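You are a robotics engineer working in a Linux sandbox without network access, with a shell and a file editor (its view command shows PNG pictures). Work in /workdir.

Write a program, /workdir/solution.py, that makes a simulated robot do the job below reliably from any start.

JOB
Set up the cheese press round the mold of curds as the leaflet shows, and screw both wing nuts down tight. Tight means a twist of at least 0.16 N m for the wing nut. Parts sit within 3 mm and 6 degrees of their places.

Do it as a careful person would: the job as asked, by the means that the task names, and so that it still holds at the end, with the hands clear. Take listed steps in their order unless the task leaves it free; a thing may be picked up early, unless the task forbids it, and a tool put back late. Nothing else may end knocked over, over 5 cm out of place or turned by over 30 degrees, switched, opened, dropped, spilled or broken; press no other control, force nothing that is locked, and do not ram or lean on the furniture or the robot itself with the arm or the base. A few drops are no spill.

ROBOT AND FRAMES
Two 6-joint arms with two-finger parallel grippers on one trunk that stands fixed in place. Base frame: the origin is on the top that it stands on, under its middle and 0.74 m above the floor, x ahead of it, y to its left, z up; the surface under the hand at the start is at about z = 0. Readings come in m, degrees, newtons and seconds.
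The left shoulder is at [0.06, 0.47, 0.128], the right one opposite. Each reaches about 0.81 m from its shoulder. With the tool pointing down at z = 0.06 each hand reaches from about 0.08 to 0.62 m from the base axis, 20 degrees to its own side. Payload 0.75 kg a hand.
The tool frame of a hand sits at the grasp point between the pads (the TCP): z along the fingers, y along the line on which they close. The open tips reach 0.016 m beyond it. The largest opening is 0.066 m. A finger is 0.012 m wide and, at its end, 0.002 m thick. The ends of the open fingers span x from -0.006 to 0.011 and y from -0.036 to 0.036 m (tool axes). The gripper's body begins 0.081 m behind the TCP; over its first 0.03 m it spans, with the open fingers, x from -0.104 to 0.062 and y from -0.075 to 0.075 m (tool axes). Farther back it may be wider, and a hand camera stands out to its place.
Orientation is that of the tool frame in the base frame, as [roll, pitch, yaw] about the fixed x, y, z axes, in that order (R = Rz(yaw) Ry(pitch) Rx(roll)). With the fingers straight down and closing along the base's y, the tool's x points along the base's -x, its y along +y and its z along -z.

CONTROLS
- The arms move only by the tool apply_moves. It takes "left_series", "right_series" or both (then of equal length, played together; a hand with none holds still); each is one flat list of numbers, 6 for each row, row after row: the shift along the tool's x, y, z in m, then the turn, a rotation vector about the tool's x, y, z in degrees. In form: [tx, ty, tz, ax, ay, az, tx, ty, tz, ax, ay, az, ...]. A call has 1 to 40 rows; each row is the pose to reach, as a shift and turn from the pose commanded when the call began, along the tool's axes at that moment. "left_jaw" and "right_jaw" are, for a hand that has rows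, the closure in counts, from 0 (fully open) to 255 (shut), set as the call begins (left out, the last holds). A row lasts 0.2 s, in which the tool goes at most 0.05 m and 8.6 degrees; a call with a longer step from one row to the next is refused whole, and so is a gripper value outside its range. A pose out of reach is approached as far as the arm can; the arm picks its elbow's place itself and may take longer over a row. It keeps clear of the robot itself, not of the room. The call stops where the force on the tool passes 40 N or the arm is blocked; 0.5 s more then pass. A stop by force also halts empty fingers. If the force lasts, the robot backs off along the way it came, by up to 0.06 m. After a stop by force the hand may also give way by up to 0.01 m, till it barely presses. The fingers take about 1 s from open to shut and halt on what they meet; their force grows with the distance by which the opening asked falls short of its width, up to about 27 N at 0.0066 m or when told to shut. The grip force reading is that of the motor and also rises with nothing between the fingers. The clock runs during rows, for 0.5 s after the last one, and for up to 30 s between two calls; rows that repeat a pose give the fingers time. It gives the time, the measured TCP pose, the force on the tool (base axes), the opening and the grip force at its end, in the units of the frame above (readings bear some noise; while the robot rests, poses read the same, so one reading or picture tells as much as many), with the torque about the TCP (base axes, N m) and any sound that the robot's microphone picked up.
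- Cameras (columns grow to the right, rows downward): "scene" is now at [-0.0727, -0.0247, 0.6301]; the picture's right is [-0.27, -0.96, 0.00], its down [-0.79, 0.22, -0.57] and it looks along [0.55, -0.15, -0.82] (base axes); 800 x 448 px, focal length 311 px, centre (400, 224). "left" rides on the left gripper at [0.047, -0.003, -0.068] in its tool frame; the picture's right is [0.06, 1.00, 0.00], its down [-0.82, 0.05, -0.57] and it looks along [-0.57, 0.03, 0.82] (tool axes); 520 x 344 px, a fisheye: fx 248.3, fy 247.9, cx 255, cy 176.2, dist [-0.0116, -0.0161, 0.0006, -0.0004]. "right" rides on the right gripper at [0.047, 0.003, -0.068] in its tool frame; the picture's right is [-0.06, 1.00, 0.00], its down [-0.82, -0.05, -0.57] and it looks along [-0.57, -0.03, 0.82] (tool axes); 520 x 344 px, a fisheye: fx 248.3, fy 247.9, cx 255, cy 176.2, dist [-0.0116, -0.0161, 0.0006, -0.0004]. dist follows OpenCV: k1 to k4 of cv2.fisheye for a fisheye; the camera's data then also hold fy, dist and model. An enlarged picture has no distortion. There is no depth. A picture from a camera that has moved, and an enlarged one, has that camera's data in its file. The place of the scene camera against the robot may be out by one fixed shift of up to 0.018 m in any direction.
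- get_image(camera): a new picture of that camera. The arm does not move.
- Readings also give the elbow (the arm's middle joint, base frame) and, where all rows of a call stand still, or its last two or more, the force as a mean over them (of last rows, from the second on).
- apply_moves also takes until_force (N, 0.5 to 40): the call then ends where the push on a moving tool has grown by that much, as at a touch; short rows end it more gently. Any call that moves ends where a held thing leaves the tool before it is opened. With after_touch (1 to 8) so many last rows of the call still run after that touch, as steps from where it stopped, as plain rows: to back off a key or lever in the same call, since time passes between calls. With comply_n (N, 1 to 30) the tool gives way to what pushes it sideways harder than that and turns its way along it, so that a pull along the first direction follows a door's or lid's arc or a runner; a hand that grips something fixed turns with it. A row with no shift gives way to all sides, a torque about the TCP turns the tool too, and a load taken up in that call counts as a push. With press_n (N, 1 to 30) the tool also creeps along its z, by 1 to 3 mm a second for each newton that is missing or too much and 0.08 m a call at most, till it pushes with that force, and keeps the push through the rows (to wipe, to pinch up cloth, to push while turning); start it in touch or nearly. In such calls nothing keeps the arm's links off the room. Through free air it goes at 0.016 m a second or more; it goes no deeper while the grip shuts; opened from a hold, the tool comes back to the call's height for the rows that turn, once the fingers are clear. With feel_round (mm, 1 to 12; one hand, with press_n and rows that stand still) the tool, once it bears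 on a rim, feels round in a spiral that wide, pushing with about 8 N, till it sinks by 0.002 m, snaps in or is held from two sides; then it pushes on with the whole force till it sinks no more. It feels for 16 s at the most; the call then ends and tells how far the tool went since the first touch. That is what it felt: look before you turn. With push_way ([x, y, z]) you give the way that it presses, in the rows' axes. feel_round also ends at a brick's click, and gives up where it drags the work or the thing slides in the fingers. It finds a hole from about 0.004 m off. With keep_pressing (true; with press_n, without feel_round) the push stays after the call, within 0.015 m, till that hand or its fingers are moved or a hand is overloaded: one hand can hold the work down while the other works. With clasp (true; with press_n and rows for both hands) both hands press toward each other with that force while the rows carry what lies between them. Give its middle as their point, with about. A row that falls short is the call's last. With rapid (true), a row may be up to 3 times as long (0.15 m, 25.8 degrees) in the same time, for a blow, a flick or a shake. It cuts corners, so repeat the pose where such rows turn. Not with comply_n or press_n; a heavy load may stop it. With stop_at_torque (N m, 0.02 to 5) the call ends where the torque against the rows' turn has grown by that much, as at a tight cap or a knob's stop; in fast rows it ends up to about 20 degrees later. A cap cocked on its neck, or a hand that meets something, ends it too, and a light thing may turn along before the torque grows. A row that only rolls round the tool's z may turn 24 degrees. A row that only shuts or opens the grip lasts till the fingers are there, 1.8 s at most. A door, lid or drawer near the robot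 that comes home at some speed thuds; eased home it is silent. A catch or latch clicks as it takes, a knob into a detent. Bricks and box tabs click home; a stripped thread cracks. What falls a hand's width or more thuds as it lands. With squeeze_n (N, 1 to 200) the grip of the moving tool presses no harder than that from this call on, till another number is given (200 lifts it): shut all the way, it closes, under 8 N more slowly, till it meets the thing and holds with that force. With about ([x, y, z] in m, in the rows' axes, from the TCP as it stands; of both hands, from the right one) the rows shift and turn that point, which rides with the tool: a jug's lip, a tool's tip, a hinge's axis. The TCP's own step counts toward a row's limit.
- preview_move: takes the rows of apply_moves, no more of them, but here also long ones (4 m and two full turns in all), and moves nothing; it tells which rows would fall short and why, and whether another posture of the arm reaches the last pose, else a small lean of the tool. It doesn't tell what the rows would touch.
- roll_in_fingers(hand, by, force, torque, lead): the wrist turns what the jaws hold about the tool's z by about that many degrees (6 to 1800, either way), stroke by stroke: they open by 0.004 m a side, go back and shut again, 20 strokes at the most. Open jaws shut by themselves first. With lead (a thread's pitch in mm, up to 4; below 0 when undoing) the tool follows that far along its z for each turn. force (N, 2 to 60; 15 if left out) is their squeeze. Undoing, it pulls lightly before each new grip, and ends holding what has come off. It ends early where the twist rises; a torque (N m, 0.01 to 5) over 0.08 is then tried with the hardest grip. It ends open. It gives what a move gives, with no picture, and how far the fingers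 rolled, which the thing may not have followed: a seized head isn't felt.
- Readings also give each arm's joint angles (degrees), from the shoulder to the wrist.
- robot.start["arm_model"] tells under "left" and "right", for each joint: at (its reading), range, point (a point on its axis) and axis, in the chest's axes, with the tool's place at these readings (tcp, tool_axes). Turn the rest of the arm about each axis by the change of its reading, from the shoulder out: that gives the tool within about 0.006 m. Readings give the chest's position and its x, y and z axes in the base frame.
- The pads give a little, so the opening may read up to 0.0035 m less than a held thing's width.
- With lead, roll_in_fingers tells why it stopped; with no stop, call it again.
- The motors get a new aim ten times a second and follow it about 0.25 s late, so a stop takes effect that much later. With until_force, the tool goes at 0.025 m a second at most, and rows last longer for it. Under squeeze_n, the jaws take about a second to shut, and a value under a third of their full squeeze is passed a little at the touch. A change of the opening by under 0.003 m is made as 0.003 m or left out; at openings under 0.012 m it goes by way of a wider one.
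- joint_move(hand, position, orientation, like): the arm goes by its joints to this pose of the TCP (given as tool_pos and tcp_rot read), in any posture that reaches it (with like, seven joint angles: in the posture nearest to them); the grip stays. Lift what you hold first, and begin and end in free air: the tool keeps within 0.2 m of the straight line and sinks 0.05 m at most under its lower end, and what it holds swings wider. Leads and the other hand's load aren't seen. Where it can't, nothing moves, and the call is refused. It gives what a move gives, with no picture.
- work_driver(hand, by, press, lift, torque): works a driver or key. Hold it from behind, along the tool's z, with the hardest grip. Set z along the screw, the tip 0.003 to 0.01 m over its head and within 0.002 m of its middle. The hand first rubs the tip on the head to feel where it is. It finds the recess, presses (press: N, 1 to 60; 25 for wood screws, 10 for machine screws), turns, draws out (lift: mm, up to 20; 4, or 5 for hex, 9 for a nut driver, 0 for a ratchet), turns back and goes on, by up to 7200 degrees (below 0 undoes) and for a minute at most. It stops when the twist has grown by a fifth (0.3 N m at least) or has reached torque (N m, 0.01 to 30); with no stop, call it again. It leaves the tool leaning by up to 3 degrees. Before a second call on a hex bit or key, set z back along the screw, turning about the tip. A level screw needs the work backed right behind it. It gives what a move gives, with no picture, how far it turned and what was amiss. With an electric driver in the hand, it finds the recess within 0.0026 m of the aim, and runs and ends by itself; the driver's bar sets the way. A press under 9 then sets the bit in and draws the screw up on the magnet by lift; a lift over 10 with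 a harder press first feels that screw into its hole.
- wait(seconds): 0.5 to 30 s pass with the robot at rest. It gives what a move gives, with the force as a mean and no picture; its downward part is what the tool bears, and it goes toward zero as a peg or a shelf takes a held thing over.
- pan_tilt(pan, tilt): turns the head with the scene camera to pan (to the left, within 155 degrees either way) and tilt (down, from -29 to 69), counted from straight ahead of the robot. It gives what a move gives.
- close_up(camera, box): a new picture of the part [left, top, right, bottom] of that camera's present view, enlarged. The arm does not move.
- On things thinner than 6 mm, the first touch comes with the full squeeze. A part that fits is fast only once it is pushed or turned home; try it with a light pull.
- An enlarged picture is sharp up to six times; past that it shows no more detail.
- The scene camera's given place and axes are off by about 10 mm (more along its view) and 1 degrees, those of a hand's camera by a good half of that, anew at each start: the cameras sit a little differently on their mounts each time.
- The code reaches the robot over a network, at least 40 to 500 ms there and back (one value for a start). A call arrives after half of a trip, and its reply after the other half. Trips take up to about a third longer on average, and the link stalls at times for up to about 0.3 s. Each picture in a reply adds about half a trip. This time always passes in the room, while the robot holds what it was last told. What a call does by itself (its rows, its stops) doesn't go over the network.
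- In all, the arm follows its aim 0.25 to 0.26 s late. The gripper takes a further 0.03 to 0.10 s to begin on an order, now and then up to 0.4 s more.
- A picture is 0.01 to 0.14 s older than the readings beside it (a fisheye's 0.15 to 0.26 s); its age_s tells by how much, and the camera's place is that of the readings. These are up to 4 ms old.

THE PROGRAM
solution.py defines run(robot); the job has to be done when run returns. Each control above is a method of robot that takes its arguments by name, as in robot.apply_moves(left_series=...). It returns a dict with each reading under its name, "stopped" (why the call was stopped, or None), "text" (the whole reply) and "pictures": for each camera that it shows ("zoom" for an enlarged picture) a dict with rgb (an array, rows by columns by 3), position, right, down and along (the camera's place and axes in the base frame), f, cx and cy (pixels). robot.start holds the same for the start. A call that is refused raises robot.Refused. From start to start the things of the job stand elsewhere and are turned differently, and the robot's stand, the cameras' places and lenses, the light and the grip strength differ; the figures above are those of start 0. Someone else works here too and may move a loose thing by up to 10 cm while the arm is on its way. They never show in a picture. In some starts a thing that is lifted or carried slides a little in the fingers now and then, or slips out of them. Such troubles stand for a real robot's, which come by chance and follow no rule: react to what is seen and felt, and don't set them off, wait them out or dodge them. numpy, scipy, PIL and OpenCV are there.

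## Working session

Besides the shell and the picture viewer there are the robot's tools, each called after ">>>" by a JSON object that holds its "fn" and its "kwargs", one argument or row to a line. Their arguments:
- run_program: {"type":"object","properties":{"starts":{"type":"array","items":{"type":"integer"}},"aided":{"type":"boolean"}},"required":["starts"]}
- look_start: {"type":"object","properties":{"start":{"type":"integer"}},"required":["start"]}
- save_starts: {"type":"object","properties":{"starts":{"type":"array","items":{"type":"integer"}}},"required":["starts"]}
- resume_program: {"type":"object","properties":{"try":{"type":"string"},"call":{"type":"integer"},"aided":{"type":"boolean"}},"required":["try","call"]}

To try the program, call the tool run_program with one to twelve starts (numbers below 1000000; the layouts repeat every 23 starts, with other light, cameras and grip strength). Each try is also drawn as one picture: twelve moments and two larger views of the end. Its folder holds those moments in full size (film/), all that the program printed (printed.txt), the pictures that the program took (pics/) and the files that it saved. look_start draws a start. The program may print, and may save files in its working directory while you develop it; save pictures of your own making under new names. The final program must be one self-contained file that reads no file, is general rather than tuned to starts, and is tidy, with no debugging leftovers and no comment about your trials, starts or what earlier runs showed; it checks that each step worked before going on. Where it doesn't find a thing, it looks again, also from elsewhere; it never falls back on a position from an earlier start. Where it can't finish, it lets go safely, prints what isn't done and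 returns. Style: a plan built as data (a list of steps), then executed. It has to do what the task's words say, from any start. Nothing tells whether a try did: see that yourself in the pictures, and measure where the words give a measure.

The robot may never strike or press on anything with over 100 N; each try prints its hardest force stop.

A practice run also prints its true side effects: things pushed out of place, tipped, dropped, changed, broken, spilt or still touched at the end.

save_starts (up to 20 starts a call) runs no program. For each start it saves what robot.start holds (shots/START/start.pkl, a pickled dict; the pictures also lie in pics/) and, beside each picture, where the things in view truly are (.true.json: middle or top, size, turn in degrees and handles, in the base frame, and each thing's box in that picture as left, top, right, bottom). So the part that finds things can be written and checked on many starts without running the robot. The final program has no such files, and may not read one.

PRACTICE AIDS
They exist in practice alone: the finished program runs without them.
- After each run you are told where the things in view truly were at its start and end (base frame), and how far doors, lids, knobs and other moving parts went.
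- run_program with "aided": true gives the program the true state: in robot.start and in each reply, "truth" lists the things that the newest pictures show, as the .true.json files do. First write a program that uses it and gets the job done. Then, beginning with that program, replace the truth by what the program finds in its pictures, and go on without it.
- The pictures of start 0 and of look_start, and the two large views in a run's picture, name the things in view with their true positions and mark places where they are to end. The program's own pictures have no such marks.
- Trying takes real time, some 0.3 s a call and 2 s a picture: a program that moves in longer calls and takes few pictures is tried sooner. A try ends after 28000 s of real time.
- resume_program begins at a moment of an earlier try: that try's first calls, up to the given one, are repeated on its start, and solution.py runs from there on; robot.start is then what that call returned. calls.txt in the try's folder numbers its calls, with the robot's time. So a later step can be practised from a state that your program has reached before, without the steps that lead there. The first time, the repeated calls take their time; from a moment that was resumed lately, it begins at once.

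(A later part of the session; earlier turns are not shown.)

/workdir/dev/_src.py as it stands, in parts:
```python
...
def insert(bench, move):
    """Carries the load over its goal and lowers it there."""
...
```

>>> {"fn": "run_program", "kwargs": {
  "starts": [0,16,19],
  "aided": true
}}

```text
start 0: the program ran to its end; ended at 788 s after 432 calls; force stops 0; side effects: none; picture: runs/025_start0/film.png
truly, at the start (base frame, m): drip pan middle [0.174, 0.251, 0.02], turned -39.0 degrees; cheese mold middle [0.464, 0.299, 0.053], turned -140.0 degrees; follower disc middle [0.444, -0.352, 0.026], turned -7.0 degrees; pusher block middle [0.336, -0.332, 0.035], turned 160.0 degrees; cross bar middle [0.433, -0.45, 0.02], turned -177.0 degrees; thrust collar middle [0.19, -0.469, 0.011], turned 99.0 degrees; thrust collar middle [0.292, -0.275, 0.017], turned -153.0 degrees; wing nut middle [0.168, -0.239, 0.009], turned -91.0 degrees; wing nut middle [0.191, -0.34, 0.009], turned 61.0 degrees; blue cutting board middle [0.349, 0.299, 0.005], turned -87.0 degrees; blue peg board middle [0.363, -0.337, 0.009], turned -88.0 degrees
truly, at the end (base frame, m): drip pan middle [0.304, -0.049, 0.044], turned -85.0 degrees; cheese mold middle [0.304, -0.049, 0.079], turned 157.0 degrees; follower disc middle [0.304, -0.049, 0.105], turned 42.0 degrees; pusher block middle [0.304, -0.049, 0.124], turned -151.0 degrees; cross bar middle [0.304, -0.051, 0.159], turned -90.0 degrees; thrust collar middle [0.19, -0.469, 0.011], turned 99.0 degrees; thrust collar middle [0.305, -0.15, 0.176], turned -140.0 degrees; wing nut middle [0.168, -0.239, 0.009], turned -91.0 degrees; wing nut middle [0.191, -0.34, 0.009], turned 61.0 degrees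; blue peg board middle [0.363, -0.337, 0.009], turned -88.0 degrees; blue cutting board middle [0.349, 0.299, 0.005], turned -87.0 degrees
ip is free ['main', 'persist', 'mount', 'next_move']
Setback with left collar: no grip is free
[374] found 2 views 5 s {'collar': [[556, 608, 12]], 'nut': [[164, -238, 9], [188, -342, 9]]}
[378]  seen collar 0.57 [569.12 612.87  19.12] tilt 89.3 roll -6 err [ 269.27  761.83 -156.88]
[378]  no move 0.1
[378]  move left cost 3.52 width 22 open 36 gripcost 0.4 lean 52 38 to [380.  300.    9.7] 0 3.9 s
[382] SETBACK the part has been moved ['persist', 'mount', 'take', 'check_unmoved']
[382]    err [ 269.27  761.83 -156.88]
Setback with left collar: the part has been moved
[387] found 2 views 4 s {'collar': [[517, -208, 23]], 'nut': [[164, -238, 9], [188, -342, 9]]}
[391]  seen collar 0.48 [ 499.4  -193.09   -7.64] tilt 95.8 roll 0 err [ 199.56  -44.14 -183.64]
[391]  no move 0.0
[391]  no move 0.7
[391]  no move 0.0
[391] SETBACK no grip is free ['main', 'persist', 'mount', 'next_move']
Setback with left collar: no grip is free
[396] found 2 views 5 s {'collar': [[556, 608, 12]], 'nut': [[164, -238, 9], [188, -342, 9]]}
[400]  seen collar 0.42 [546.85 610.36  22.08] tilt 92.8 roll 1 err [ 247.    759.32 -153.92]
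[400]  move left cost 5.37 width 22 open 36 gripcost 0.4 lean 59 30 to [297.53  51.03 168.29] 0 0.2 s
[404] SETBACK the part has been moved ['persist', 'mount', 'take', 'check_unmoved']
[404]    err [ 247.    759.32 -153.92]
Setback with left collar: the part has been moved
[409] found 2 views 5 s {'collar': [[556, 608, 12]], 'nut': [[164, -238, 9], [188, -342, 9]]}
[413]  seen collar 0.54 [567.94 614.72   2.93] tilt 88.5 roll 11 err [ 268.1   763.68 -173.07]
[413]  no move 0.1
[413]  no move 0.7
[413]  no move 0.0
[413] SETBACK no grip is free ['main', 'persist', 'mount', 'next_move']
Setback with left collar: no grip is free
[418] found 2 views 5 s {'collar': [[517, -208, 23]], 'nut': [[164, -238, 9], [188, -342, 9]]}
[422]  seen collar 0.39 [ 531.3  -213.4    17.26] tilt 66.0 roll -1 err [ 231.46  -64.44 -158.74]
[426] found 2 views 4 s {'collar': [[188, -470, 13]], 'nut': [[164, -238, 9], [188, -342, 9]]}
[430]  seen collar 0.81 [ 188.59 -469.26   11.33] tilt 32.6 roll 6 err [0.05 0.   0.33]
[430]  no move 0.1
[430]  no move 2.4
[430]  no move 0.0
[430] SETBACK no grip is free ['main', 'persist', 'mount', 'next_move']
Setback with left collar: no grip is free
[430] STEP clearing the hands t 778.1
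Not done: left collar, right wing nut, left wing nut, running the left wing nut down, tightening the right wing nut, tightening the left wing nut
cpu 157

start 16: the program ran to its end; ended at 1547 s after 765 calls; force stops 0; side effects: none; picture: runs/025_start16/film.png
truly, at the start (base frame, m): drip pan middle [0.222, 0.315, 0.021], turned -141.0 degrees; cheese mold middle [0.458, 0.291, 0.053], turned 171.0 degrees; follower disc middle [0.34, -0.29, 0.026], turned -90.0 degrees; pusher block middle [0.556, -0.398, 0.021], turned -81.0 degrees; cross bar middle [0.349, -0.497, 0.02], turned -94.0 degrees; thrust collar middle [0.191, -0.296, 0.017], turned -67.0 degrees; thrust collar middle [0.153, -0.254, 0.007], turned -61.0 degrees; wing nut middle [0.25, -0.434, 0.019], turned -78.0 degrees; wing nut middle [0.167, -0.383, 0.009], turned 117.0 degrees; blue peg board middle [0.355, -0.355, 0.009], turned -90.0 degrees; blue cutting board middle [0.347, 0.276, 0.005], turned -82.0 degrees; cheese press base middle [0.305, -0.05, 0.095], turned -90.0 degrees
truly, at the end (base frame, m): drip pan middle [0.306, -0.05, 0.044], turned 141.0 degrees; cheese mold middle [0.306, -0.051, 0.079], turned 104.0 degrees; follower disc middle [0.307, -0.051, 0.105], turned -60.0 degrees; pusher block middle [0.308, -0.051, 0.124], turned -88.0 degrees; cross bar middle [0.304, -0.051, 0.159], turned -90.0 degrees; thrust collar middle [0.305, 0.05, 0.176], turned -151.0 degrees; thrust collar middle [0.305, -0.15, 0.176], turned -69.0 degrees; wing nut middle [0.413, -0.257, 0.018], turned -60.0 degrees; wing nut middle [0.305, -0.15, 0.201], turned 124.0 degrees; blue peg board middle [0.355, -0.355, 0.009], turned -90.0 degrees; blue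 cutting board middle [0.347, 0.276, 0.005], turned -82.0 degrees
err [-0.26 -0.94 -0.7 ]
[680]  no move 0.0
[680]  move right cost 3.86 width 41 open 55 gripcost 0.3 lean 40 52 to [140.  -80.   -0.2] 0 0.5 s
[689] SETBACK the fingers missed the part ['main', 'persist', 'mount', 'take']
Setback with left wing nut: the fingers missed the part
[694] found 2 views 1 s {'nut': [[375, -275, 19]]}
[698]  seen nut 0.78 [ 375.56 -275.22   18.84] tilt 88.9 roll 19 err [ 0.47 -0.29 -0.16]
[698]  no move 0.0
[698]  no move 0.4
[698]  move right cost 0.80 width 13 open 23 gripcost 0.2 lean 1 20 to [ 391.11 -297.02   19.  ] 90 0.5 s
[706]   held nut 0.78 [ 2.3  0.7  1.1 -2.9 -0.6 -2.3] gap 12.7 err [ 0.67 -0.64 -1.18]
[708]   held nut 0.86 [-1.4 -0.   0.8 -0.4  2.5 -0.2] gap 12.7 err [ 0.31 -1.12 -2.33]
[713]   lowered [ 391.4 -296.3   23.2] -> [ 391.1 -297.6   17.3] left -1.7 [1.4, -1.3, 11.5] err [ 0.09 -0.61 -2.67]
[720]  seen nut 0.78 [ 380.06 -302.84   18.11] tilt 89.2 roll -17 err [ 0.16 -0.88 -0.89]
[720]  no move 0.0
[720]  move right cost 3.95 width 41 open 55 gripcost 0.3 lean 44 45 to [140.  -80.   -0.2] 0 0.5 s
[729]   align 6 calls [ 1.4  1.2  2.9  0.4 -0.3  0. ]
[733] SETBACK the right arm was stopped: stopped in row 6 (right hand): the held thing left the tool; the commanded pose is now the measured one ['persist', 'mount', 'take', 'lift', 'slide']
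Setback with left wing nut: the right arm was stopped: stopped in row 6 (right hand): the held thing left the tool; the commanded pose is now the measured one
[738] found 2 views 1 s {'nut': [[406, -277, 19]]}
[742]  seen nut 0.83 [ 407.99 -277.57   17.97] tilt 126.9 roll 0 err [ 0.91 -0.42 -0.03]
[742]  no move 0.0
[742]  no move 0.0
[742]  move right cost 2.48 width 13 open 19 gripcost 0.6000000000000001 lean 37 0 to [ 374.25 -309.96   19.  ] 90 0.4 s
[748] SETBACK the right hand is held back ['persist', 'mount', 'take', 'align']
Setback with left wing nut: the right hand is held back
[753] found 2 views 1 s {'nut': [[406, -277, 19]]}
[757]  seen nut 0.78 [ 407.93 -277.93   18.73] tilt 126.8 roll 0 err [ 0.85 -0.77  0.73]
[757]  no move 0.0
[757]  no move 0.0
[757]  move right cost 2.24 width 13 open 19 gripcost 0.6000000000000001 lean 37 0 to [ 370.04 -305.75   19.  ] 90 0.3 s
[763] SETBACK the right hand is held back ['persist', 'mount', 'take', 'align']
Setback with left wing nut: the right hand is held back
[763] STEP clearing the hands t 1541.1
Not done: left wing nut, running the left wing nut down, tightening the right wing nut, tightening the left wing nut
cpu 291

start 19: the program ran to its end; ended at 1401 s after 647 calls; force stops 0; side effects: none; picture: runs/025_start19/film.png
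truly, at the start (base frame, m): drip pan middle [0.196, 0.29, 0.021], turned 19.0 degrees; cheese mold middle [0.456, 0.393, 0.053], turned 167.0 degrees; follower disc middle [0.328, -0.192, 0.026], turned -88.0 degrees; pusher block middle [0.271, -0.426, 0.021], turned 173.0 degrees; cross bar middle [0.445, -0.253, 0.02], turned -88.0 degrees; thrust collar middle [0.194, -0.284, 0.017], turned 31.0 degrees; thrust collar middle [0.185, -0.368, 0.017], turned 73.0 degrees; wing nut middle [0.238, -0.409, 0.012], turned 114.0 degrees; wing nut middle [0.232, -0.204, 0.019], turned -91.0 degrees; blue peg board middle [0.345, -0.256, 0.009], turned -88.0 degrees; blue cutting board middle [0.343, 0.333, 0.005], turned -90.0 degrees
truly, at the end (base frame, m): drip pan middle [0.305, 0.049, 0.044], turned -24.0 degrees; cheese mold middle [0.306, 0.049, 0.079], turned 120.0 degrees; follower disc middle [0.306, 0.049, 0.105], turned -66.0 degrees; pusher block middle [0.307, 0.048, 0.124], turned 151.0 degrees; cross bar middle [0.306, 0.051, 0.159], turned -90.0 degrees; thrust collar middle [0.305, -0.05, 0.176], turned 35.0 degrees; thrust collar middle [0.305, 0.15, 0.176], turned 132.0 degrees; wing nut middle [0.239, -0.408, 0.009], turned 110.0 degrees; wing nut middle [0.305, -0.05, 0.201], turned 135.0 degrees; blue cutting board middle [0.343, 0.333, 0.005], turned -90.0 degrees; blue peg board middle [0.345, -0.256, 0.009], turned -88.0 degrees
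nd 2 views 1 s {'nut': [[522, -17, 9]]}
[547]  seen nut 0.42 [536.31 -15.81  14.81] tilt 82.6 roll 10 err [ 237.16   37.03 -186.19]
[547]  no move 0.0
[547]  no move 0.1
[547]  no move 0.4
[547] SETBACK no grip is free ['main', 'persist', 'mount', 'next_move']
Setback with left wing nut: no grip is free
[552] found 2 views 1 s {'nut': [[520, -46, 9]]}
[558]  seen nut 0.40 [534.32 -57.96  17.93] tilt 81.1 roll 3 err [ 235.17   -5.12 -183.07]
[558]  no move 0.0
[558]  no move 0.1
[558]  move right cost 2.47 width 13 open 19 gripcost 0.6000000000000001 lean 16 10 to [ 368.89 -297.02   19.  ] 90 0.6 s
[570]   align 6 calls [-0.5  0.7 -0.6  0.   0.2  0. ]
[571] SETBACK the part has been moved ['persist', 'mount', 'take', 'check_unmoved']
[571]    err [ 235.17   -5.12 -183.07]
Setback with left wing nut: the part has been moved
[576] found 2 views 1 s {'nut': [[532, -65, 9]]}
[580]  seen nut 0.35 [533.06 -64.17   6.93] tilt 133.2 roll 4 err [ 233.91  -11.33 -194.07]
[584] found 2 views 1 s {'nut': [[224, -401, 19]]}
[588]  seen nut 0.79 [ 228.98 -409.9     8.18] tilt 91.0 roll 19 err [-1.07  0.35 -0.82]
[588]  no move 0.0
[588]  no move 0.5
[588]  no move 0.7
[588] SETBACK no grip is free ['main', 'persist', 'mount', 'next_move']
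Setback with left wing nut: no grip is free
[593] found 2 views 1 s {'nut': [[532, -66, 9]]}
[597]  seen nut 0.34 [539.55 -67.7   23.27] tilt 86.1 roll 1 err [ 240.4   -14.86 -177.73]
[601] found 2 views 1 s {'nut': [[532, -65, 9]]}
[605]  seen nut 0.31 [547.98 -70.5    3.7 ] tilt 76.8 roll 37 err [ 248.83  -17.66 -197.3 ]
[624] found 8 views 1 s {'nut': [[223, -392, 19]]}
[628]  seen nut 0.70 [ 229.56 -410.45    8.77] tilt 86.5 roll 22 err [-0.49 -0.19 -0.23]
[628]  no move 0.0
[628]  no move 0.5
[628]  no move 0.5
[628] SETBACK no grip is free ['main', 'persist', 'mount', 'next_move']
Setback with left wing nut: no grip is free
[633] found 2 views 1 s {'nut': [[532, -45, 9]]}
[637]  seen nut 0.38 [543.21 -58.93  29.76] tilt 79.9 roll -8 err [ 244.06   -6.09 -171.24]
[641] found 2 views 1 s {'nut': [[224, -401, 19]]}
[645]  seen nut 0.74 [ 229.1  -410.74    7.43] tilt 86.1 roll 19 err [-0.94 -0.49 -1.57]
[645]  no move 0.0
[645]  no move 0.5
[645]  no move 0.5
[645] SETBACK no grip is free ['main', 'persist', 'mount', 'next_move']
Setback with left wing nut: no grip is free
[645] STEP clearing the hands t 1385.8
Not done: left wing nut, running the left wing nut down, tightening the right wing nut, tightening the left wing nut
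cpu 233
```

```bash
cd /workdir; ls runs | tail -5; cut -c1-170 runs/025_start0/printed.txt | head -90
```

```text
023_start4
024_start4
025_start0
025_start16
025_start19
[0] STEP calibrating the arms t 0.0
[33] calib left 9 0.66 [ 0.29 -0.38 -0.05  1.52  1.25 -1.73]
[35] calib left 10 0.62 [ 0.28 -0.3  -0.07  1.52  1.26 -1.74]
[60] calib right 9 0.42 [ 0.91 -0.08 -0.14 -0.8   0.58  1.94]
[63] calib right 10 0.47 [ 0.91 -0.1  -0.13 -0.8   0.57  1.94]
[64] STEP finding the parts t 120.5
[67] found 2 views 13 s {'pan': [[169, 254, 11]], 'mold': [[454, 302, 52]], 'follower': [[442, -350, 25]], 'pusher': [[334, -331, 35]], 'bar': [[431, -447, 20]], 'collar'
[67] STEP drip pan t 120.5
[71]  seen pan 0.62 [163.53 250.02  14.38] tilt 1.7 roll 2 err [-0.69 -0.49 -5.62]
[71]  move left cost 0.93 width 3 open 17 gripcost 0.0 lean 2 0 to [298.69 -48.96  33.  ] 0 0.8 s
[79]   held pan 0.49 [ 0.  -0.1  0.7  0.1 -0.3 -0.6] gap 2.3 err [ 2.64 -2.03 -0.76]
[83]   held pan 0.63 [ 2.2 -0.1  0.4 -0.1 -0.8 -1.1] gap 2.3 err [-0.64 -0.4  -0.32]
[91]   lowered [298.4 -49.7  50.7] -> [297.7 -47.3  32.9] left -0.1 [-3.0, 6.3, 0.2] err [-0.04  0.48 -1.3 ]
[98]  seen pan 0.73 [297.94 -48.04  44.  ] tilt 0.4 roll 0 err [ 0.26 -0.06 -0.  ]
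[98] STEP mold t 181.1
[102]  seen mold 0.67 [453.59 302.27  52.34] tilt 0.6 roll -1 err [-0.06  0.42 -0.66]
[102]  move left cost 0.19 width 3 open 17 gripcost 0.0 lean 1 0 to [297.98 -47.99  37.  ] 0 0.1 s
[110]   held mold 0.58 [-0.1 -0.4  0.6 -0.4  1.7 -0.2] gap 3.2 err [-0.18 -1.02  1.17]
[113]   held mold 0.63 [ 0.   0.  -0.5  0.3 -0.2 -0. ] gap 3.2 err [-1.07 -1.46  1.36]
[119]   align 6 calls [ 1.3 -1.5  3.2 -0.7 -0.2 -0. ]
[125]   lowered [299.5 -50.4  50.5] -> [296.6 -49.9  37.6] left 0.6 [1.5, -4.6, 10.5] err [-1.16 -1.84  0.06]
[132]  seen mold 0.74 [297.41 -48.3   78.96] tilt 0.2 roll 0 err [-0.27 -0.32 -1.04]
[132] STEP follower t 230.4
[137]  seen follower 0.87 [ 441.02 -349.7    26.58] tilt 0.2 roll 0 err [-0.15 -0.36  0.58]
[137]  move right cost 0.23 width 25 open 39 gripcost 0.0 lean 0 0 to [297.36 -48.3   89.  ] 0 0.1 s
[146]   held follower 0.88 [ 0.7 -0.1  0.5  0.3 -1.3 -0. ] gap 24.6 err [ 0.38 -0.02 -0.12]
[149]   held follower 0.89 [ 0.  -0.1  0.2  0.   0.  -0. ] gap 24.6 err [-0.08  0.81 -0.64]
[168]   lowered [297.3 -47.6 126.1] -> [297.9 -47.   88. ] left 9.0 [-0.1, -0.2, 13.7] err [ 0.14  0.78 -0.48]
[175]  seen follower 0.72 [297.95 -47.67 104.79] tilt 0.4 roll -0 err [ 0.27  0.3  -0.21]
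[175] STEP pusher t 293.6
[180]  seen pusher 0.89 [ 333.5  -330.99   34.3 ] tilt 0.2 roll 0 err [ 0.56 -0.4  -0.7 ]
[180]  move right cost 0.32 width 42 open 58 gripcost 0.0 lean 0 0 to [298.02 -47.58  98.29] 0 0.1 s
[184] SETBACK the part has been moved ['persist', 'mount', 'take', 'check_unmoved']
[184]    err [32.07 41.91 -0.7 ]
Setback with pusher: the part has been moved
[189] found 2 views 9 s {'pusher': [[302, -373, 35]], 'bar': [[431, -447, 20]], 'collar': [[289, -274, 17], [188, -470, 13]], 'nut': [[164, -238, 9], [188, -342, 9]]}
[193]  seen pusher 0.86 [ 302.19 -373.21   35.17] tilt 0.2 roll -0 err [ 0.76 -0.25  0.17]
[193]  move right cost 0.35 width 42 open 58 gripcost 0.0 lean 0 0 to [298.02 -47.58  98.29] 0 0.1 s
[201]   held pusher 0.79 [ 0.2 -0.4  0.8 -0.1 -0.3 -0. ] gap 40.7 err [ 0.71  0.21 -0.21]
[205]   held pusher 0.77 [ 0.1  0.1  0.  -0.1  0.2  0. ] gap 40.7 err [ 0.2   0.03 -0.7 ]
[217]   lowered [298.7 -47.9 123.9] -> [297.9 -47.2  98.2] left -0.0 [1.1, 2.6, 11.4] err [-0.56 -0.13 -1.  ]
[224]  seen pusher 0.87 [298.1  -47.58 123.6 ] tilt 0.2 roll 0 err [ 0.42  0.4  -0.4 ]
[224] STEP cross bar t 378.5
[228]  seen bar 0.83 [ 431.37 -446.71   19.81] tilt 1.2 roll 0 err [ 0.07  0.75 -0.19]
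[228]  move right cost 1.03 width 36 open 52 gripcost 0.2 lean 1 0 to [298.69 -48.96 148.29] 0 0.2 s
[236]   held bar 0.94 [-2.   0.2  1.2  1.1 -0.3  0.2] gap 35.4 err [ 2.38 -0.07 -0.9 ]
[240]   held bar 0.94 [-0.8 -0.  -0.5  0.2  0.4 -0.1] gap 35.4 err [-0.27  2.95 -1.3 ]
[247]   lowered [298.7 -48.5 194.9] -> [299.8 -48.8 189.5] left 41.2 [0.9, 2.1, 15.8] err [ 0.02  3.05 -1.48]
[249]   held bar 0.92 [-0.3 -0.  -0.  -0.1  0.9 -0.1] gap 35.2 err [-0.29  2.87 -1.51]
[255]   lowered [298.8 -49.8 195.3] -> [299.2 -49.2 189.6] left 41.3 [-0.6, -0.1, 13.1] err [-0.56  2.62 -1.38]
[257]   held bar 0.92 [-0.1 -0.  -0.  -0.1  0.8 -0.1] gap 35.2 err [ 0.2   2.96 -1.33]
[263]   lowered [298.9 -49.5 194.7] -> [298.6 -48.6 189.5] left 41.2 [-1.7, -2.1, 9.4] err [-0.22  3.29 -1.49]
[265]   held bar 0.93 [-0.1  0.   0.1 -0.2  0.5 -0. ] gap 35.2 err [-0.13  3.1  -0.93]
[271]   lowered [298.9 -49.6 194.8] -> [299.5 -49.2 189.7] left 41.4 [1.5, 2.3, 14.4] err [-0.29  2.66 -1.3 ]
[273]   held bar 0.93 [-0.2 -0.  -0.  -0.2  0.7 -0.1] gap 35.2 err [ 0.    3.67 -1.04]
[279]   lowered [298.8 -47.9 195.5] -> [299.  -47.6 189.7] left 41.4 [1.8, 0.3, 14.7] err [ 0.15  3.25 -1.29]
[281]   held bar 0.93 [-0.1 -0.  -0.  -0.4  0.7 -0. ] gap 35.2 err [-0.54  2.75 -1.34]
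[298]   lowered [297.6 -48.  195.1] -> [297.9 -46.6 148.1] left -0.2 [5.4, 9.5, 0.3] err [ 0.15  3.3  -0.9 ]
[305]  seen bar 0.78 [297.54 -48.97 158.74] tilt 0.8 roll -0 err [-0.16  1.01 -0.26]
[305] STEP right collar t 478.9
[311]  seen collar 0.76 [ 288.5  -273.89   17.17] tilt 1.0 roll 1 err [0.21 0.21 0.17]
[311]  move right cost 1.46 width 22 open 36 gripcost 0.4 lean 1 0 to [ 299.84 -148.96  168.29] 0 1.9 s
[320]   held collar 0.86 [-0.9 -0.1  1.5 -0.  -0.5  0. ] gap 20.0 err [ 0.63  0.67 -1.5 ]
[324]   held collar 0.85 [-1.5 -0.   0.1 -0.2  4.5  0. ] gap 20.0 err [ 0.37  0.64 -2.14]
[337]   lowered [ 300.1 -149.   195.2] -> [ 300.3 -148.5  168.2] left -0.1 [1.4, 0.0, 1.3] err [ 0.48  0.39 -1.81]
[344]  seen collar 0.91 [ 299.69 -149.05  175.32] tilt 0.3 roll -0 err [-0.16 -0.09 -0.68]
[344] STEP left collar t 535.2
[348]  seen collar 0.82 [ 188.57 -469.28   11.41] tilt 32.1 roll 21 err [ 0.03 -0.01  0.41]
[348]  no move 0.1
[348]  no move 2.4
[348]  no move 0.0
[348] SETBACK no grip is free ['main', 'persist', 'mount', 'next_move']
Setback with left collar: no grip is free
[353] found 2 views 5 s {'collar': [[556, 607, 12]], 'nut': [[164, -238, 9], [188, -342, 9]]}
[357]  seen collar 0.43 [556.36 609.26  29.63] tilt 94.7 roll -1 err [ 256.52  758.22 -146.37]
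[357]  move left cost 5.22 width 22 open 36 gripcost 0.4 lean 57 30 to [297.53  51.03 168.29] 0 0.2 s
[360] SETBACK the part has been moved ['persist', 'mount', 'take', 'check_unmoved']
[360]    err [ 256.52  758.22 -146.37]
Setback with left collar: the part has been moved
[365] found 2 views 5 s {'collar': [[517, -208, 23]], 'nut': [[164, -238, 9], [188, -342, 9]]}
[369]  seen collar 0.87 [ 507.99 -198.5    -6.03] tilt 23.8 roll -4 err [ 208.15  -49.54 -182.03]
[369]  no move 1.1
[369]  no move 2.4
[369]  no move 0.0
[369] SETBACK no grip is free ['main', 'persist', 'mount', 'next_move']
Setback with left collar: no grip is free
[374] found 2 views 5 s {'collar': [[556, 608, 12]], 'nut': [[164, -238, 9], [188, -342, 9]]}
[378]  seen collar 0.57 [569.12 612.87  19.12] tilt 89.3 roll -6 err [ 269.27  761.83 -156.88]
[378]  no move 0.1
[378]  move left cost 3.52 width 22 open 36 gripcost 0.4 lean 52 38 to [380.  300.    9.7] 0 3.9 s
```

```bash
cd /workdir; cut -c1-150 runs/025_start16/printed.txt | grep -v "^Setback\|no move\|calib" | head -175
```

```text
[59] STEP finding the parts t 120.7
[62] found 2 views 13 s {'pan': [[221, 296, 21]], 'mold': [[456, 270, 52]], 'follower': [[335, -311, 25]], 'pusher': [[548, -420, 21]], 'bar': [[347, 
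[62] STEP drip pan t 120.7
[66]  seen pan 0.75 [220.55 296.01  21.29] tilt 0.4 roll 0 err [ 0.44 -0.16  0.29]
[66]  move left cost 0.95 width 3 open 17 gripcost 0.0 lean 0 0 to [300.54 -69.4   33.  ] 0 0.8 s
[74]   held pan 0.68 [ 2.2  0.2  0.7  0.4 -0.2  0.1] gap 3.1 err [0.05 0.18 0.41]
[81]   held pan 0.74 [ 0.1  0.1 -0.5  0.4  0.1 -0.1] gap 3.1 err [ 0.35  0.03 -0.49]
[87]   align 6 calls [-0.9  0.4 -3.1  0.2  0.2 -0.1]
[93]   lowered [299.6 -69.   47.6] -> [301.2 -69.6  33.2] left 0.2 [0.9, -1.5, 7.3] err [-0.38 -0.22  0.08]
[100]  seen pan 0.72 [301.31 -69.9   44.55] tilt 0.2 roll 0 err [-0.23 -0.49  0.55]
[100] STEP mold t 193.9
[104]  seen mold 0.75 [455.78 270.59  52.92] tilt 0.3 roll 0 err [-0.16  0.08 -0.08]
[104]  move left cost 0.22 width 3 open 17 gripcost 0.0 lean 0 0 to [301.34 -69.84  37.  ] 0 0.1 s
[112]   held mold 0.76 [-0.2  0.8  0.1  0.5 -0.  -3. ] gap 3.7 err [-0.28  0.16  0.32]
[118]   held mold 0.71 [-0.  -0.1  0.3  0.   0.1 -0.1] gap 3.7 err [-0.87  0.16  0.07]
[124]   lowered [301.8 -70.2  47.5] -> [301.1 -70.5  36.9] left -0.1 [1.7, -2.8, 2.1] err [-0.5  -0.06 -0.58]
[131]  seen mold 0.73 [301.76 -70.76  79.65] tilt 0.8 roll 0 err [ 0.23 -0.35 -0.35]
[131] STEP follower t 244.2
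[136]  seen follower 0.87 [ 334.48 -310.15   27.07] tilt 0.2 roll 0 err [ 0.63 -0.5   1.07]
[136]  move right cost 0.24 width 25 open 39 gripcost 0.0 lean 0 0 to [302.34 -70.9   89.  ] 0 0.1 s
[144]   held follower 0.89 [ 0.7  0.1  1.3  0.  -1.2 -0. ] gap 24.8 err [-0.49 -0.25  0.13]
[148]   held follower 0.92 [-0.2  0.1  0.1  0.1  0.2  0. ] gap 24.8 err [ 0.19 -0.62 -0.81]
[154]   align 6 calls [ 0.3  0.1 -0.6 -0.1  0.  -0. ]
[168]   lowered [302.6 -70.9 125.4] -> [302.8 -70.2  87.9] left 8.9 [0.6, 1.1, 13.3] err [ 0.14 -0.85 -0.64]
[175]  seen follower 0.86 [302.86 -70.18 104.52] tilt 0.8 roll 1 err [ 0.32 -0.76 -0.48]
[175] STEP pusher t 308.8
[180]  seen pusher 0.89 [ 549.83 -419.84   21.48] tilt 89.6 roll 3 err [ 0.75 -0.68  0.48]
[180] SETBACK no grip is free ['main', 'persist', 'mount', 'next_move']
[185] found 2 views 8 s {'pusher': [[548, -420, 21]], 'bar': [[348, -529, 10]], 'collar': [[147, -272, 7], [185, -315, 17]], 'nut': [[161, -401, 9]]}
[189]  seen pusher 0.89 [ 549.57 -419.73   21.22] tilt 90.4 roll 1 err [ 0.49 -0.56  0.22]
[189] SETBACK no grip is free ['main', 'persist', 'mount', 'next_move']
[194] found 2 views 9 s {'pusher': [[569, -429, 21]], 'bar': [[347, -529, 10]], 'collar': [[147, -272, 7], [185, -315, 17]], 'nut': [[161, -401, 9]]}
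[198]  seen pusher 0.82 [ 549.83 -419.74   21.42] tilt 88.5 roll -2 err [ 0.75 -0.58  0.42]
[198] SETBACK no grip is free ['main', 'persist', 'mount', 'next_move']
[203] found 2 views 9 s {'pusher': [[569, -429, 21]], 'bar': [[347, -529, 10]], 'collar': [[147, -272, 7], [185, -315, 17]], 'nut': [[161, -401, 9]]}
[207]  seen pusher 0.81 [ 549.34 -419.56   21.34] tilt 89.6 roll -7 err [ 0.26 -0.4   0.34]
[207] SETBACK no grip is free ['main', 'persist', 'mount', 'next_move']
[212] found 2 views 9 s {'pusher': [[569, -429, 21]], 'bar': [[347, -529, 10]], 'collar': [[147, -272, 7], [185, -315, 17]], 'nut': [[161, -401, 9]]}
[216]  seen pusher 0.58 [ 572.16 -416.77   21.17] tilt 89.7 roll -0 err [23.08  2.39  0.17]
[216]  move right cost 3.97 width 42 open 58 gripcost 0.0 lean 38 52 to [139.78 -80.22   0.  ] 0 0.5 s
[226]   held pusher 0.53 [ 0.4  0.2 -0.5 -0.8 -2.4  0.7] gap 40.0 err [22.34  2.72  0.33]
[227] SETBACK the right arm was stopped: stopped in row 4 (right hand): the held thing left the tool; the commanded pose is now the measured one ['per
[232] found 2 views 9 s {'pusher': [[476, -367, 31]], 'bar': [[347, -529, 10]], 'collar': [[147, -272, 7], [189, -320, 7]], 'nut': [[160, -401, 9]]}
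[236]  seen pusher 0.89 [ 476.78 -366.46   31.5 ] tilt 89.6 roll -4 err [ 0.33 -0.81  0.5 ]
[236]  move right cost 2.92 width 42 open 58 gripcost 0.0 lean 45 45 to [140.22 -79.78   0.  ] 0 0.1 s
[244]   held pusher 0.87 [-0.1 -0.6  0.7  0.8 -1.2 -0.4] gap 40.6 err [ 0.46 -1.93 -0.15]
[248]   held pusher 0.83 [ 0.   0.  -0.  -0.1 -0.  -0.1] gap 40.6 err [-0.52 -0.41 -1.25]
[252]   lowered [140.6 -79.8   4.2] -> [140.2 -79.7  -0.4] left -0.4 [-0.2, -2.0, 4.6] err [-0.58 -0.56 -0.64]
[260]  seen pusher 0.79 [140.57 -78.94  24.42] tilt 0.1 roll -0 err [ 0.1   0.33 -0.58]
[260]  move right cost 0.31 width 42 open 58 gripcost 0.0 lean 0 0 to [303.08 -70.12  98.02] 0 0.1 s
[268]   held pusher 0.83 [-0.3  1.   0.7 -0.   0.1  0.2] gap 40.9 err [-1.09 -1.05 -1.28]
[272]   held pusher 0.83 [ 0.1  0.  -0.  -0.1  0.1 -0. ] gap 40.9 err [-0.52  0.26 -1.78]
[283]   lowered [303.1 -69.6 123.9] -> [303.3 -70.5  98.2] left 0.1 [0.6, -0.1, 4.9] err [-0.57 -0.26 -1.08]
[290]  seen pusher 0.87 [303.14 -70.37 123.51] tilt 1.2 roll -1 err [-0.39  0.05 -0.49]
[290] STEP cross bar t 584.0
[295]  seen bar 0.87 [ 341.99 -517.33   19.92] tilt 4.7 roll 5 err [ 0.6  -0.63 -0.08]
[295]  move right cost 1.23 width 36 open 52 gripcost 0.2 lean 5 0 to [300.54 -69.4  148.02] 0 0.4 s
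[303]   held bar 0.94 [-2.7 -0.3  0.6 -0.8  0.4 -0.1] gap 35.3 err [0.85 1.58 0.2 ]
[307]   held bar 0.94 [ 1.4 -0.  -0.2  0.8 -0.3  0.2] gap 35.3 err [-0.38  1.04 -0.76]
[325]   lowered [300.5 -69.7 194.1] -> [299.7 -69.2 147.7] left -0.3 [1.7, 4.3, 7.2] err [ 0.19  1.19 -1.27]
[332]  seen bar 0.91 [299.6  -70.53 158.19] tilt 0.2 roll -0 err [ 0.07 -0.13 -0.81]
[332] STEP right collar t 646.3
[337]  seen collar 0.91 [ 147.19 -272.75    6.12] tilt 0.9 roll 0 err [ 0.09 -0.43 -0.88]
[337]  move right cost 1.56 width 22 open 36 gripcost 0.4 lean 1 0 to [ 299.83 -169.4   168.02] 0 1.7 s
[346]   held collar 0.79 [-1.  -0.3  0.3  2.1 -1.1  0. ] gap 20.1 err [ 0.35  0.41 -1.25]
[349]   held collar 0.80 [-1.1 -0.6  0.4 -1.7  3.5  0.2] gap 20.1 err [ 0.67  0.29 -1.65]
[361]   lowered [ 299.5 -169.4  195.4] -> [ 300.4 -169.2  166.8] left -1.3 [5.6, 6.1, 3.0] err [ 0.59  0.2  -1.23]
[368]  seen collar 0.84 [ 299.38 -169.4   175.74] tilt 0.4 roll -0 err [-0.46 -0.   -0.26]
[368] STEP left collar t 706.4
[373]  seen collar 0.90 [ 185.35 -314.65   16.76] tilt 0.7 roll -0 err [ 0.55 -0.06 -0.24]
[373]  move right cost 2.96 width 22 open 36 gripcost 0.4 lean 22 22 to [301.24  30.6  168.02] 0 0.9 s
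[382]   held collar 0.91 [ 0.  -0.7  0.1  1.2 -0.4 -0.7] gap 20.8 err [ 0.71 -0.26 -0.39]
[386]   held collar 0.88 [-0.  -0.  -0.2 -0.4  0.8 -0.2] gap 20.8 err [ 0.25 -0.5  -0.62]
[400]   lowered [301.2  30.4 195.1] -> [301.5  30.8 167.9] left -0.1 [5.8, 9.7, 2.4] err [ 0.23 -0.83 -1.06]
[408]  seen collar 0.87 [300.9   31.34 175.38] tilt 0.5 roll 0 err [-0.35 -0.26 -0.62]
[408] STEP right wing nut t 771.7
[413]  seen nut 0.77 [ 160.66 -401.87    9.55] tilt 93.1 roll -0 err [ 0.46 -0.45  0.55]
[413]  move right cost 3.72 width 42 open 56 gripcost 0.2 lean 41 52 to [ 380.  -300.     9.8] 0 0.3 s
[422]   align 6 calls [ 1.5  0.4  1.7 -0.5 -0.5 -0.5]
[426]   held nut 0.67 [ 0.6 -2.7  1.6 11.4 -1.8  8.1] gap 40.9 err [ 0.16 -0.22 -1.27]
[429]   held nut 0.75 [-0.8 -1.5  1.  -5.2  2.6 -3.2] gap 40.9 err [-0.82  2.06 -0.53]
[435]   lowered [ 379.4 -300.2   13.5] -> [ 381.  -300.1   10.1] left 0.3 [-3.7, -0.2, 1.6] err [ 0.11  1.92 -0.37]
[442]  seen nut 0.85 [ 381.55 -301.47   21.83] tilt 1.0 roll 1 err [ 0.64 -0.49  0.83]
[442]  move right cost 0.40 width 18 open 32 gripcost 0.0 lean 1 0 to [ 299.83 -169.4   191.  ] 0 0.0 s
[450]   held nut 0.81 [-1.  -1.3  1.7 -0.8  2.2  0.6] gap 16.7 err [ 1.07 -0.14 -0.85]
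[453]   held nut 0.72 [-1.4 -0.3  1.8 -1.1  2.   0. ] gap 16.7 err [-0.12  1.84 -2.53]
[457]   lowered [ 300.1 -169.6  195.5] -> [ 300.4 -169.6  186.4] left 0.4 [-0.5, -0.4, 4.5] err [ 0.56  0.81 -5.07]
[460]   thread True dz -1.2 [  1.5   4.  -18. ] gap 15.8 err [-0.01 -0.68 -4.66]
[467]  seen nut 0.81 [ 299.89 -169.54  201.03] tilt 0.6 roll -1 err [ 0.06 -0.15  0.03]
[467] STEP left wing nut t 874.6
[471] found 2 views 0 s {}
[488] found 8 views 1 s {'nut': [[244, -458, 21]]}
[493]  seen nut 0.76 [ 243.29 -456.82   18.49] tilt 87.8 roll -18 err [ 0.48 -0.82 -0.51]
[493]  move right cost 0.82 width 13 open 23 gripcost 0.2 lean 8 10 to [ 378.13 -401.87   19.  ] 90 0.6 s
[502] SETBACK the right arm was stopped: stopped in row 5 (right hand): the held thing left the tool; the commanded pose is now the measured one ['per
[507] found 2 views 1 s {}
[510] found 2 views 1 s {}
[529] found 8 views 2 s {'nut': [[248, -458, 21]]}
[534]  seen nut 0.80 [ 244.94 -458.92   18.56] tilt 90.2 roll -18 err [ 1.14 -0.91 -0.44]
[534]  move right cost 0.85 width 13 open 23 gripcost 0.2 lean 8 10 to [ 378.13 -401.87   19.  ] 90 0.5 s
[542]   held nut 0.78 [-0.1 -0.7  1.9  0.3 -2.6  2.1] gap 13.0 err [ 0.25 -2.24 -1.8 ]
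[544]   held nut 0.80 [ 1.1  0.2 -0.7  0.3 -1.3 -0.2] gap 13.0 err [ 0.87 -1.69 -1.06]
[546]   lowered [ 378.4 -402.3   23. ] -> [ 378.3 -402.6   19.4] left 0.4 [0.0, 0.2, 2.2] err [ 0.94 -1.73 -1.58]
[553]  seen nut 0.79 [ 370.58 -411.34   18.55] tilt 91.1 roll -18 err [ 0.45 -0.44 -0.45]
[553]  move right cost 3.98 width 41 open 55 gripcost 0.3 lean 39 52 to [140.  -80.   -0.2] 0 0.5 s
[561] SETBACK the fingers missed the part ['main', 'persist', 'mount', 'take']
[566] found 2 views 1 s {'nut': [[381, -367, 19]]}
[570]  seen nut 0.79 [ 382.03 -368.02   18.18] tilt 124.5 roll -0 err [ 0.58 -1.05  0.18]
[570]  move right cost 1.34 width 42 open 56 gripcost 0.4 lean 12 23 to [ 374.25 -309.96   19.  ] 90 0.3 s
[577] SETBACK the right arm was stopped: stopped in row 6 (right hand): the held thing left the tool; the commanded pose is now the measured one ['per
[582] found 2 views 1 s {'nut': [[379, -369, 19]]}
[586]  seen nut 0.82 [ 379.45 -369.5    18.87] tilt 90.0 roll -18 err [ 0.02 -0.53 -0.13]
[586]  move right cost 0.57 width 13 open 23 gripcost 0.2 lean 8 10 to [ 294.25 -379.96   19.  ] 90 0.5 s
[594]   held nut 0.77 [ 1.9  0.4  1.9  4.4 -3.1  2. ] gap 12.7 err [ 2.24 -0.79 -1.92]
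[596]   held nut 0.81 [ 0.5 -0.   0.6 -0.6 -3.5 -1.6] gap 12.7 err [ 0.69 -0.43 -3.32]
[601]   lowered [ 294.3 -380.3   23. ] -> [ 294.  -380.5   16.6] left -2.4 [1.3, -0.5, 5.3] err [ 0.36 -1.1  -3.5 ]
[608]  seen nut 0.81 [ 299.84 -369.72   17.9 ] tilt 91.2 roll 18 err [ 0.41 -1.32 -1.1 ]
[608]  move right cost 0.63 width 13 open 23 gripcost 0.2 lean 8 10 to [ 374.25 -309.96   19.  ] 90 0.5 s
[617]   held nut 0.80 [  5.9  -0.8   0.8  -0.2 -20.9  -1.5] gap 12.7 err [ 0.94 -0.96 -1.32]
[619]   held nut 0.85 [ 0.1 -0.   0.4 -0.4 -0.8  1. ] gap 12.7 err [ 1.32 -0.95 -1.21]
[625]   lowered [ 373.9 -310.1   22.3] -> [ 374.8 -309.3   17.5] left -1.5 [0.5, 0.6, 5.6] err [ 0.63 -0.33 -1.48]
[632]  seen nut 0.81 [ 381.58 -300.04   18.69] tilt 88.5 roll 20 err [ 0.66 -0.07 -0.31]
[632]  move right cost 3.38 width 41 open 55 gripcost 0.3 lean 44 45 to [140.  -80.   -0.2] 0 0.2 s
[643]   held nut 0.82 [-0.5 -0.   1.1  0.7  0.9  1.4] gap 39.7 err [ 0.57 -0.41 -0.9 ]
[646] SETBACK the right arm was stopped: stopped in row 7 (right hand): the held thing left the tool; the commanded pose is now the measured one ['per
[651] found 2 views 1 s {'nut': [[196, -32, 9]]}
[656]  seen nut 0.76 [196.58 -31.68   8.93] tilt 89.9 roll 18 err [ 0.78 -1.01 -0.07]
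[656]  move right cost 0.94 width 13 open 23 gripcost 0.2 lean 18 0 to [ 382.98 -288.89   19.  ] 90 0.6 s
[666]   held nut 0.83 [ 0.9 -0.1  3.5 -0.3 -2.7 -1.3] gap 12.7 err [ 2.67  1.53 -3.52]
[670]   held nut 0.84 [0.5 0.2 2.5 0.1 2.7 0.9] gap 12.7 err [ 1.38 -0.89 -2.52]
[673]   lowered [ 383.1 -288.2   22.8] -> [ 384.3 -288.7   16.7] left -2.3 [0.6, -0.3, 2.3] err [ 2.41 -1.9  -3.38]
[680]  seen nut 0.76 [ 381.66 -299.92   18.3 ] tilt 92.3 roll -17 err [-0.26 -0.94 -0.7 ]
[680]  move right cost 3.86 width 41 open 55 gripcost 0.3 lean 40 52 to [140.  -80.   -0.2] 0 0.5 s
[689] SETBACK the fingers missed the part ['main', 'persist', 'mount', 'take']
[694] found 2 views 1 s {'nut': [[375, -275, 19]]}
[698]  seen nut 0.78 [ 375.56 -275.22   18.84] tilt 88.9 roll 19 err [ 0.47 -0.29 -0.16]
[698]  move right cost 0.80 width 13 open 23 gripcost 0.2 lean 1 20 to [ 391.11 -297.02   19.  ] 90 0.5 s
[706]   held nut 0.78 [ 2.3  0.7  1.1 -2.9 -0.6 -2.3] gap 12.7 err [ 0.67 -0.64 -1.18]
[708]   held nut 0.86 [-1.4 -0.   0.8 -0.4  2.5 -0.2] gap 12.7 err [ 0.31 -1.12 -2.33]
[713]   lowered [ 391.4 -296.3   23.2] -> [ 391.1 -297.6   17.3] left -1.7 [1.4, -1.3, 11.5] err [ 0.09 -0.61 -2.67]
[720]  seen nut 0.78 [ 380.06 -302.84   18.11] tilt 89.2 roll -17 err [ 0.16 -0.88 -0.89]
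[720]  move right cost 3.95 width 41 open 55 gripcost 0.3 lean 44 45 to [140.  -80.   -0.2] 0 0.5 s
[729]   align 6 calls [ 1.4  1.2  2.9  0.4 -0.3  0. ]
[733] SETBACK the right arm was stopped: stopped in row 6 (right hand): the held thing left the tool; the commanded pose is now the measured one ['per
[738] found 2 views 1 s {'nut': [[406, -277, 19]]}
[742]  seen nut 0.83 [ 407.99 -277.57   17.97] tilt 126.9 roll 0 err [ 0.91 -0.42 -0.03]
[742]  move right cost 2.48 width 13 open 19 gripcost 0.6000000000000001 lean 37 0 to [ 374.25 -309.96   19.  ] 90 0.4 s
[748] SETBACK the right hand is held back ['persist', 'mount', 'take', 'align']
[753] found 2 views 1 s {'nut': [[406, -277, 19]]}
[757]  seen nut 0.78 [ 407.93 -277.93   18.73] tilt 126.8 roll 0 err [ 0.85 -0.77  0.73]
[757]  move right cost 2.24 width 13 open 19 gripcost 0.6000000000000001 lean 37 0 to [ 370.04 -305.75   19.  ] 90 0.3 s
[763] SETBACK the right hand is held back ['persist', 'mount', 'take', 'align']
[763] STEP clearing the hands t 1541.1
Not done: left wing nut, running the left wing nut down, tightening the right wing nut, tightening the left wing nut
cpu 291
```

```bash
cd /workdir; cat dev/mont.py; ls runs/025_start0/v*348* runs/025_start16/v*_180_* runs/025_start19/v*_588_* runs/025_start16/v*_493_* runs/025_start0/v*_369_*; python3 - <<'E'
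import sys,glob; sys.path.insert(0,'dev')
import cv2,numpy as np
fs=sum([sorted(glob.glob(p)) for p in ('runs/025_start0/v*_348_*','runs/025_start16/v*_180_*','runs/025_start19/v*_588_*','runs/025_start16/v*_493_*','runs/025_start0/v*_369_*')],[])
ims=[cv2.resize(cv2.imread(f),(300,260)) for f in fs]
cv2.imwrite('/tmp/m.jpg',np.vstack([np.hstack(ims[0::2]),np.hstack(ims[1::2])]))
E
```

```text
import sys
from PIL import Image, ImageDraw
def mont(files,out,cols=3,w=520,labels=None):
    ims=[Image.open(f).convert('RGB') if isinstance(f,str) else Image.fromarray(f) for f in files]
    ims=[i.resize((w,int(i.height*w/i.width)),Image.LANCZOS) if i.width!=w else i for i in ims]
    rows=[ims[i:i+cols] for i in range(0,len(ims),cols)]
    H=sum(max(i.height for i in r) for r in rows)
    M=Image.new('RGB',(w*min(cols,len(ims)),H)); y=0;k=0
    d=ImageDraw.Draw(M)
    for r in rows:
        for j,i in enumerate(r):
            M.paste(i,(j*w,y))
            lab=labels[k] if labels else (files[k].split('/')[-1][:-4] if isinstance(files[k],str) else str(k))
            d.rectangle((j*w,y,j*w+6*len(lab)+4,y+12),fill=(0,0,0)); d.text((j*w+2,y),lab,fill=(255,255,0)); k+=1
        y+=max(i.height for i in r)
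    M.save(out)
if __name__=='__main__':
    mont(sys.argv[4:],sys.argv[1],int(sys.argv[2]),int(sys.argv[3]))
runs/025_start0/v047_348_seen_collar.jpg
runs/025_start0/v048_348_seen_collar.jpg
runs/025_start0/v056_369_seen_collar.jpg
runs/025_start0/v057_369_seen_collar.jpg
runs/025_start16/v019_180_seen_pusher.jpg
runs/025_start16/v020_180_seen_pusher.jpg
runs/025_start16/v088_493_seen_nut.jpg
runs/025_start16/v089_493_seen_nut.jpg
runs/025_start19/v107_588_seen_nut.jpg
runs/025_start19/v108_588_seen_nut.jpg
```

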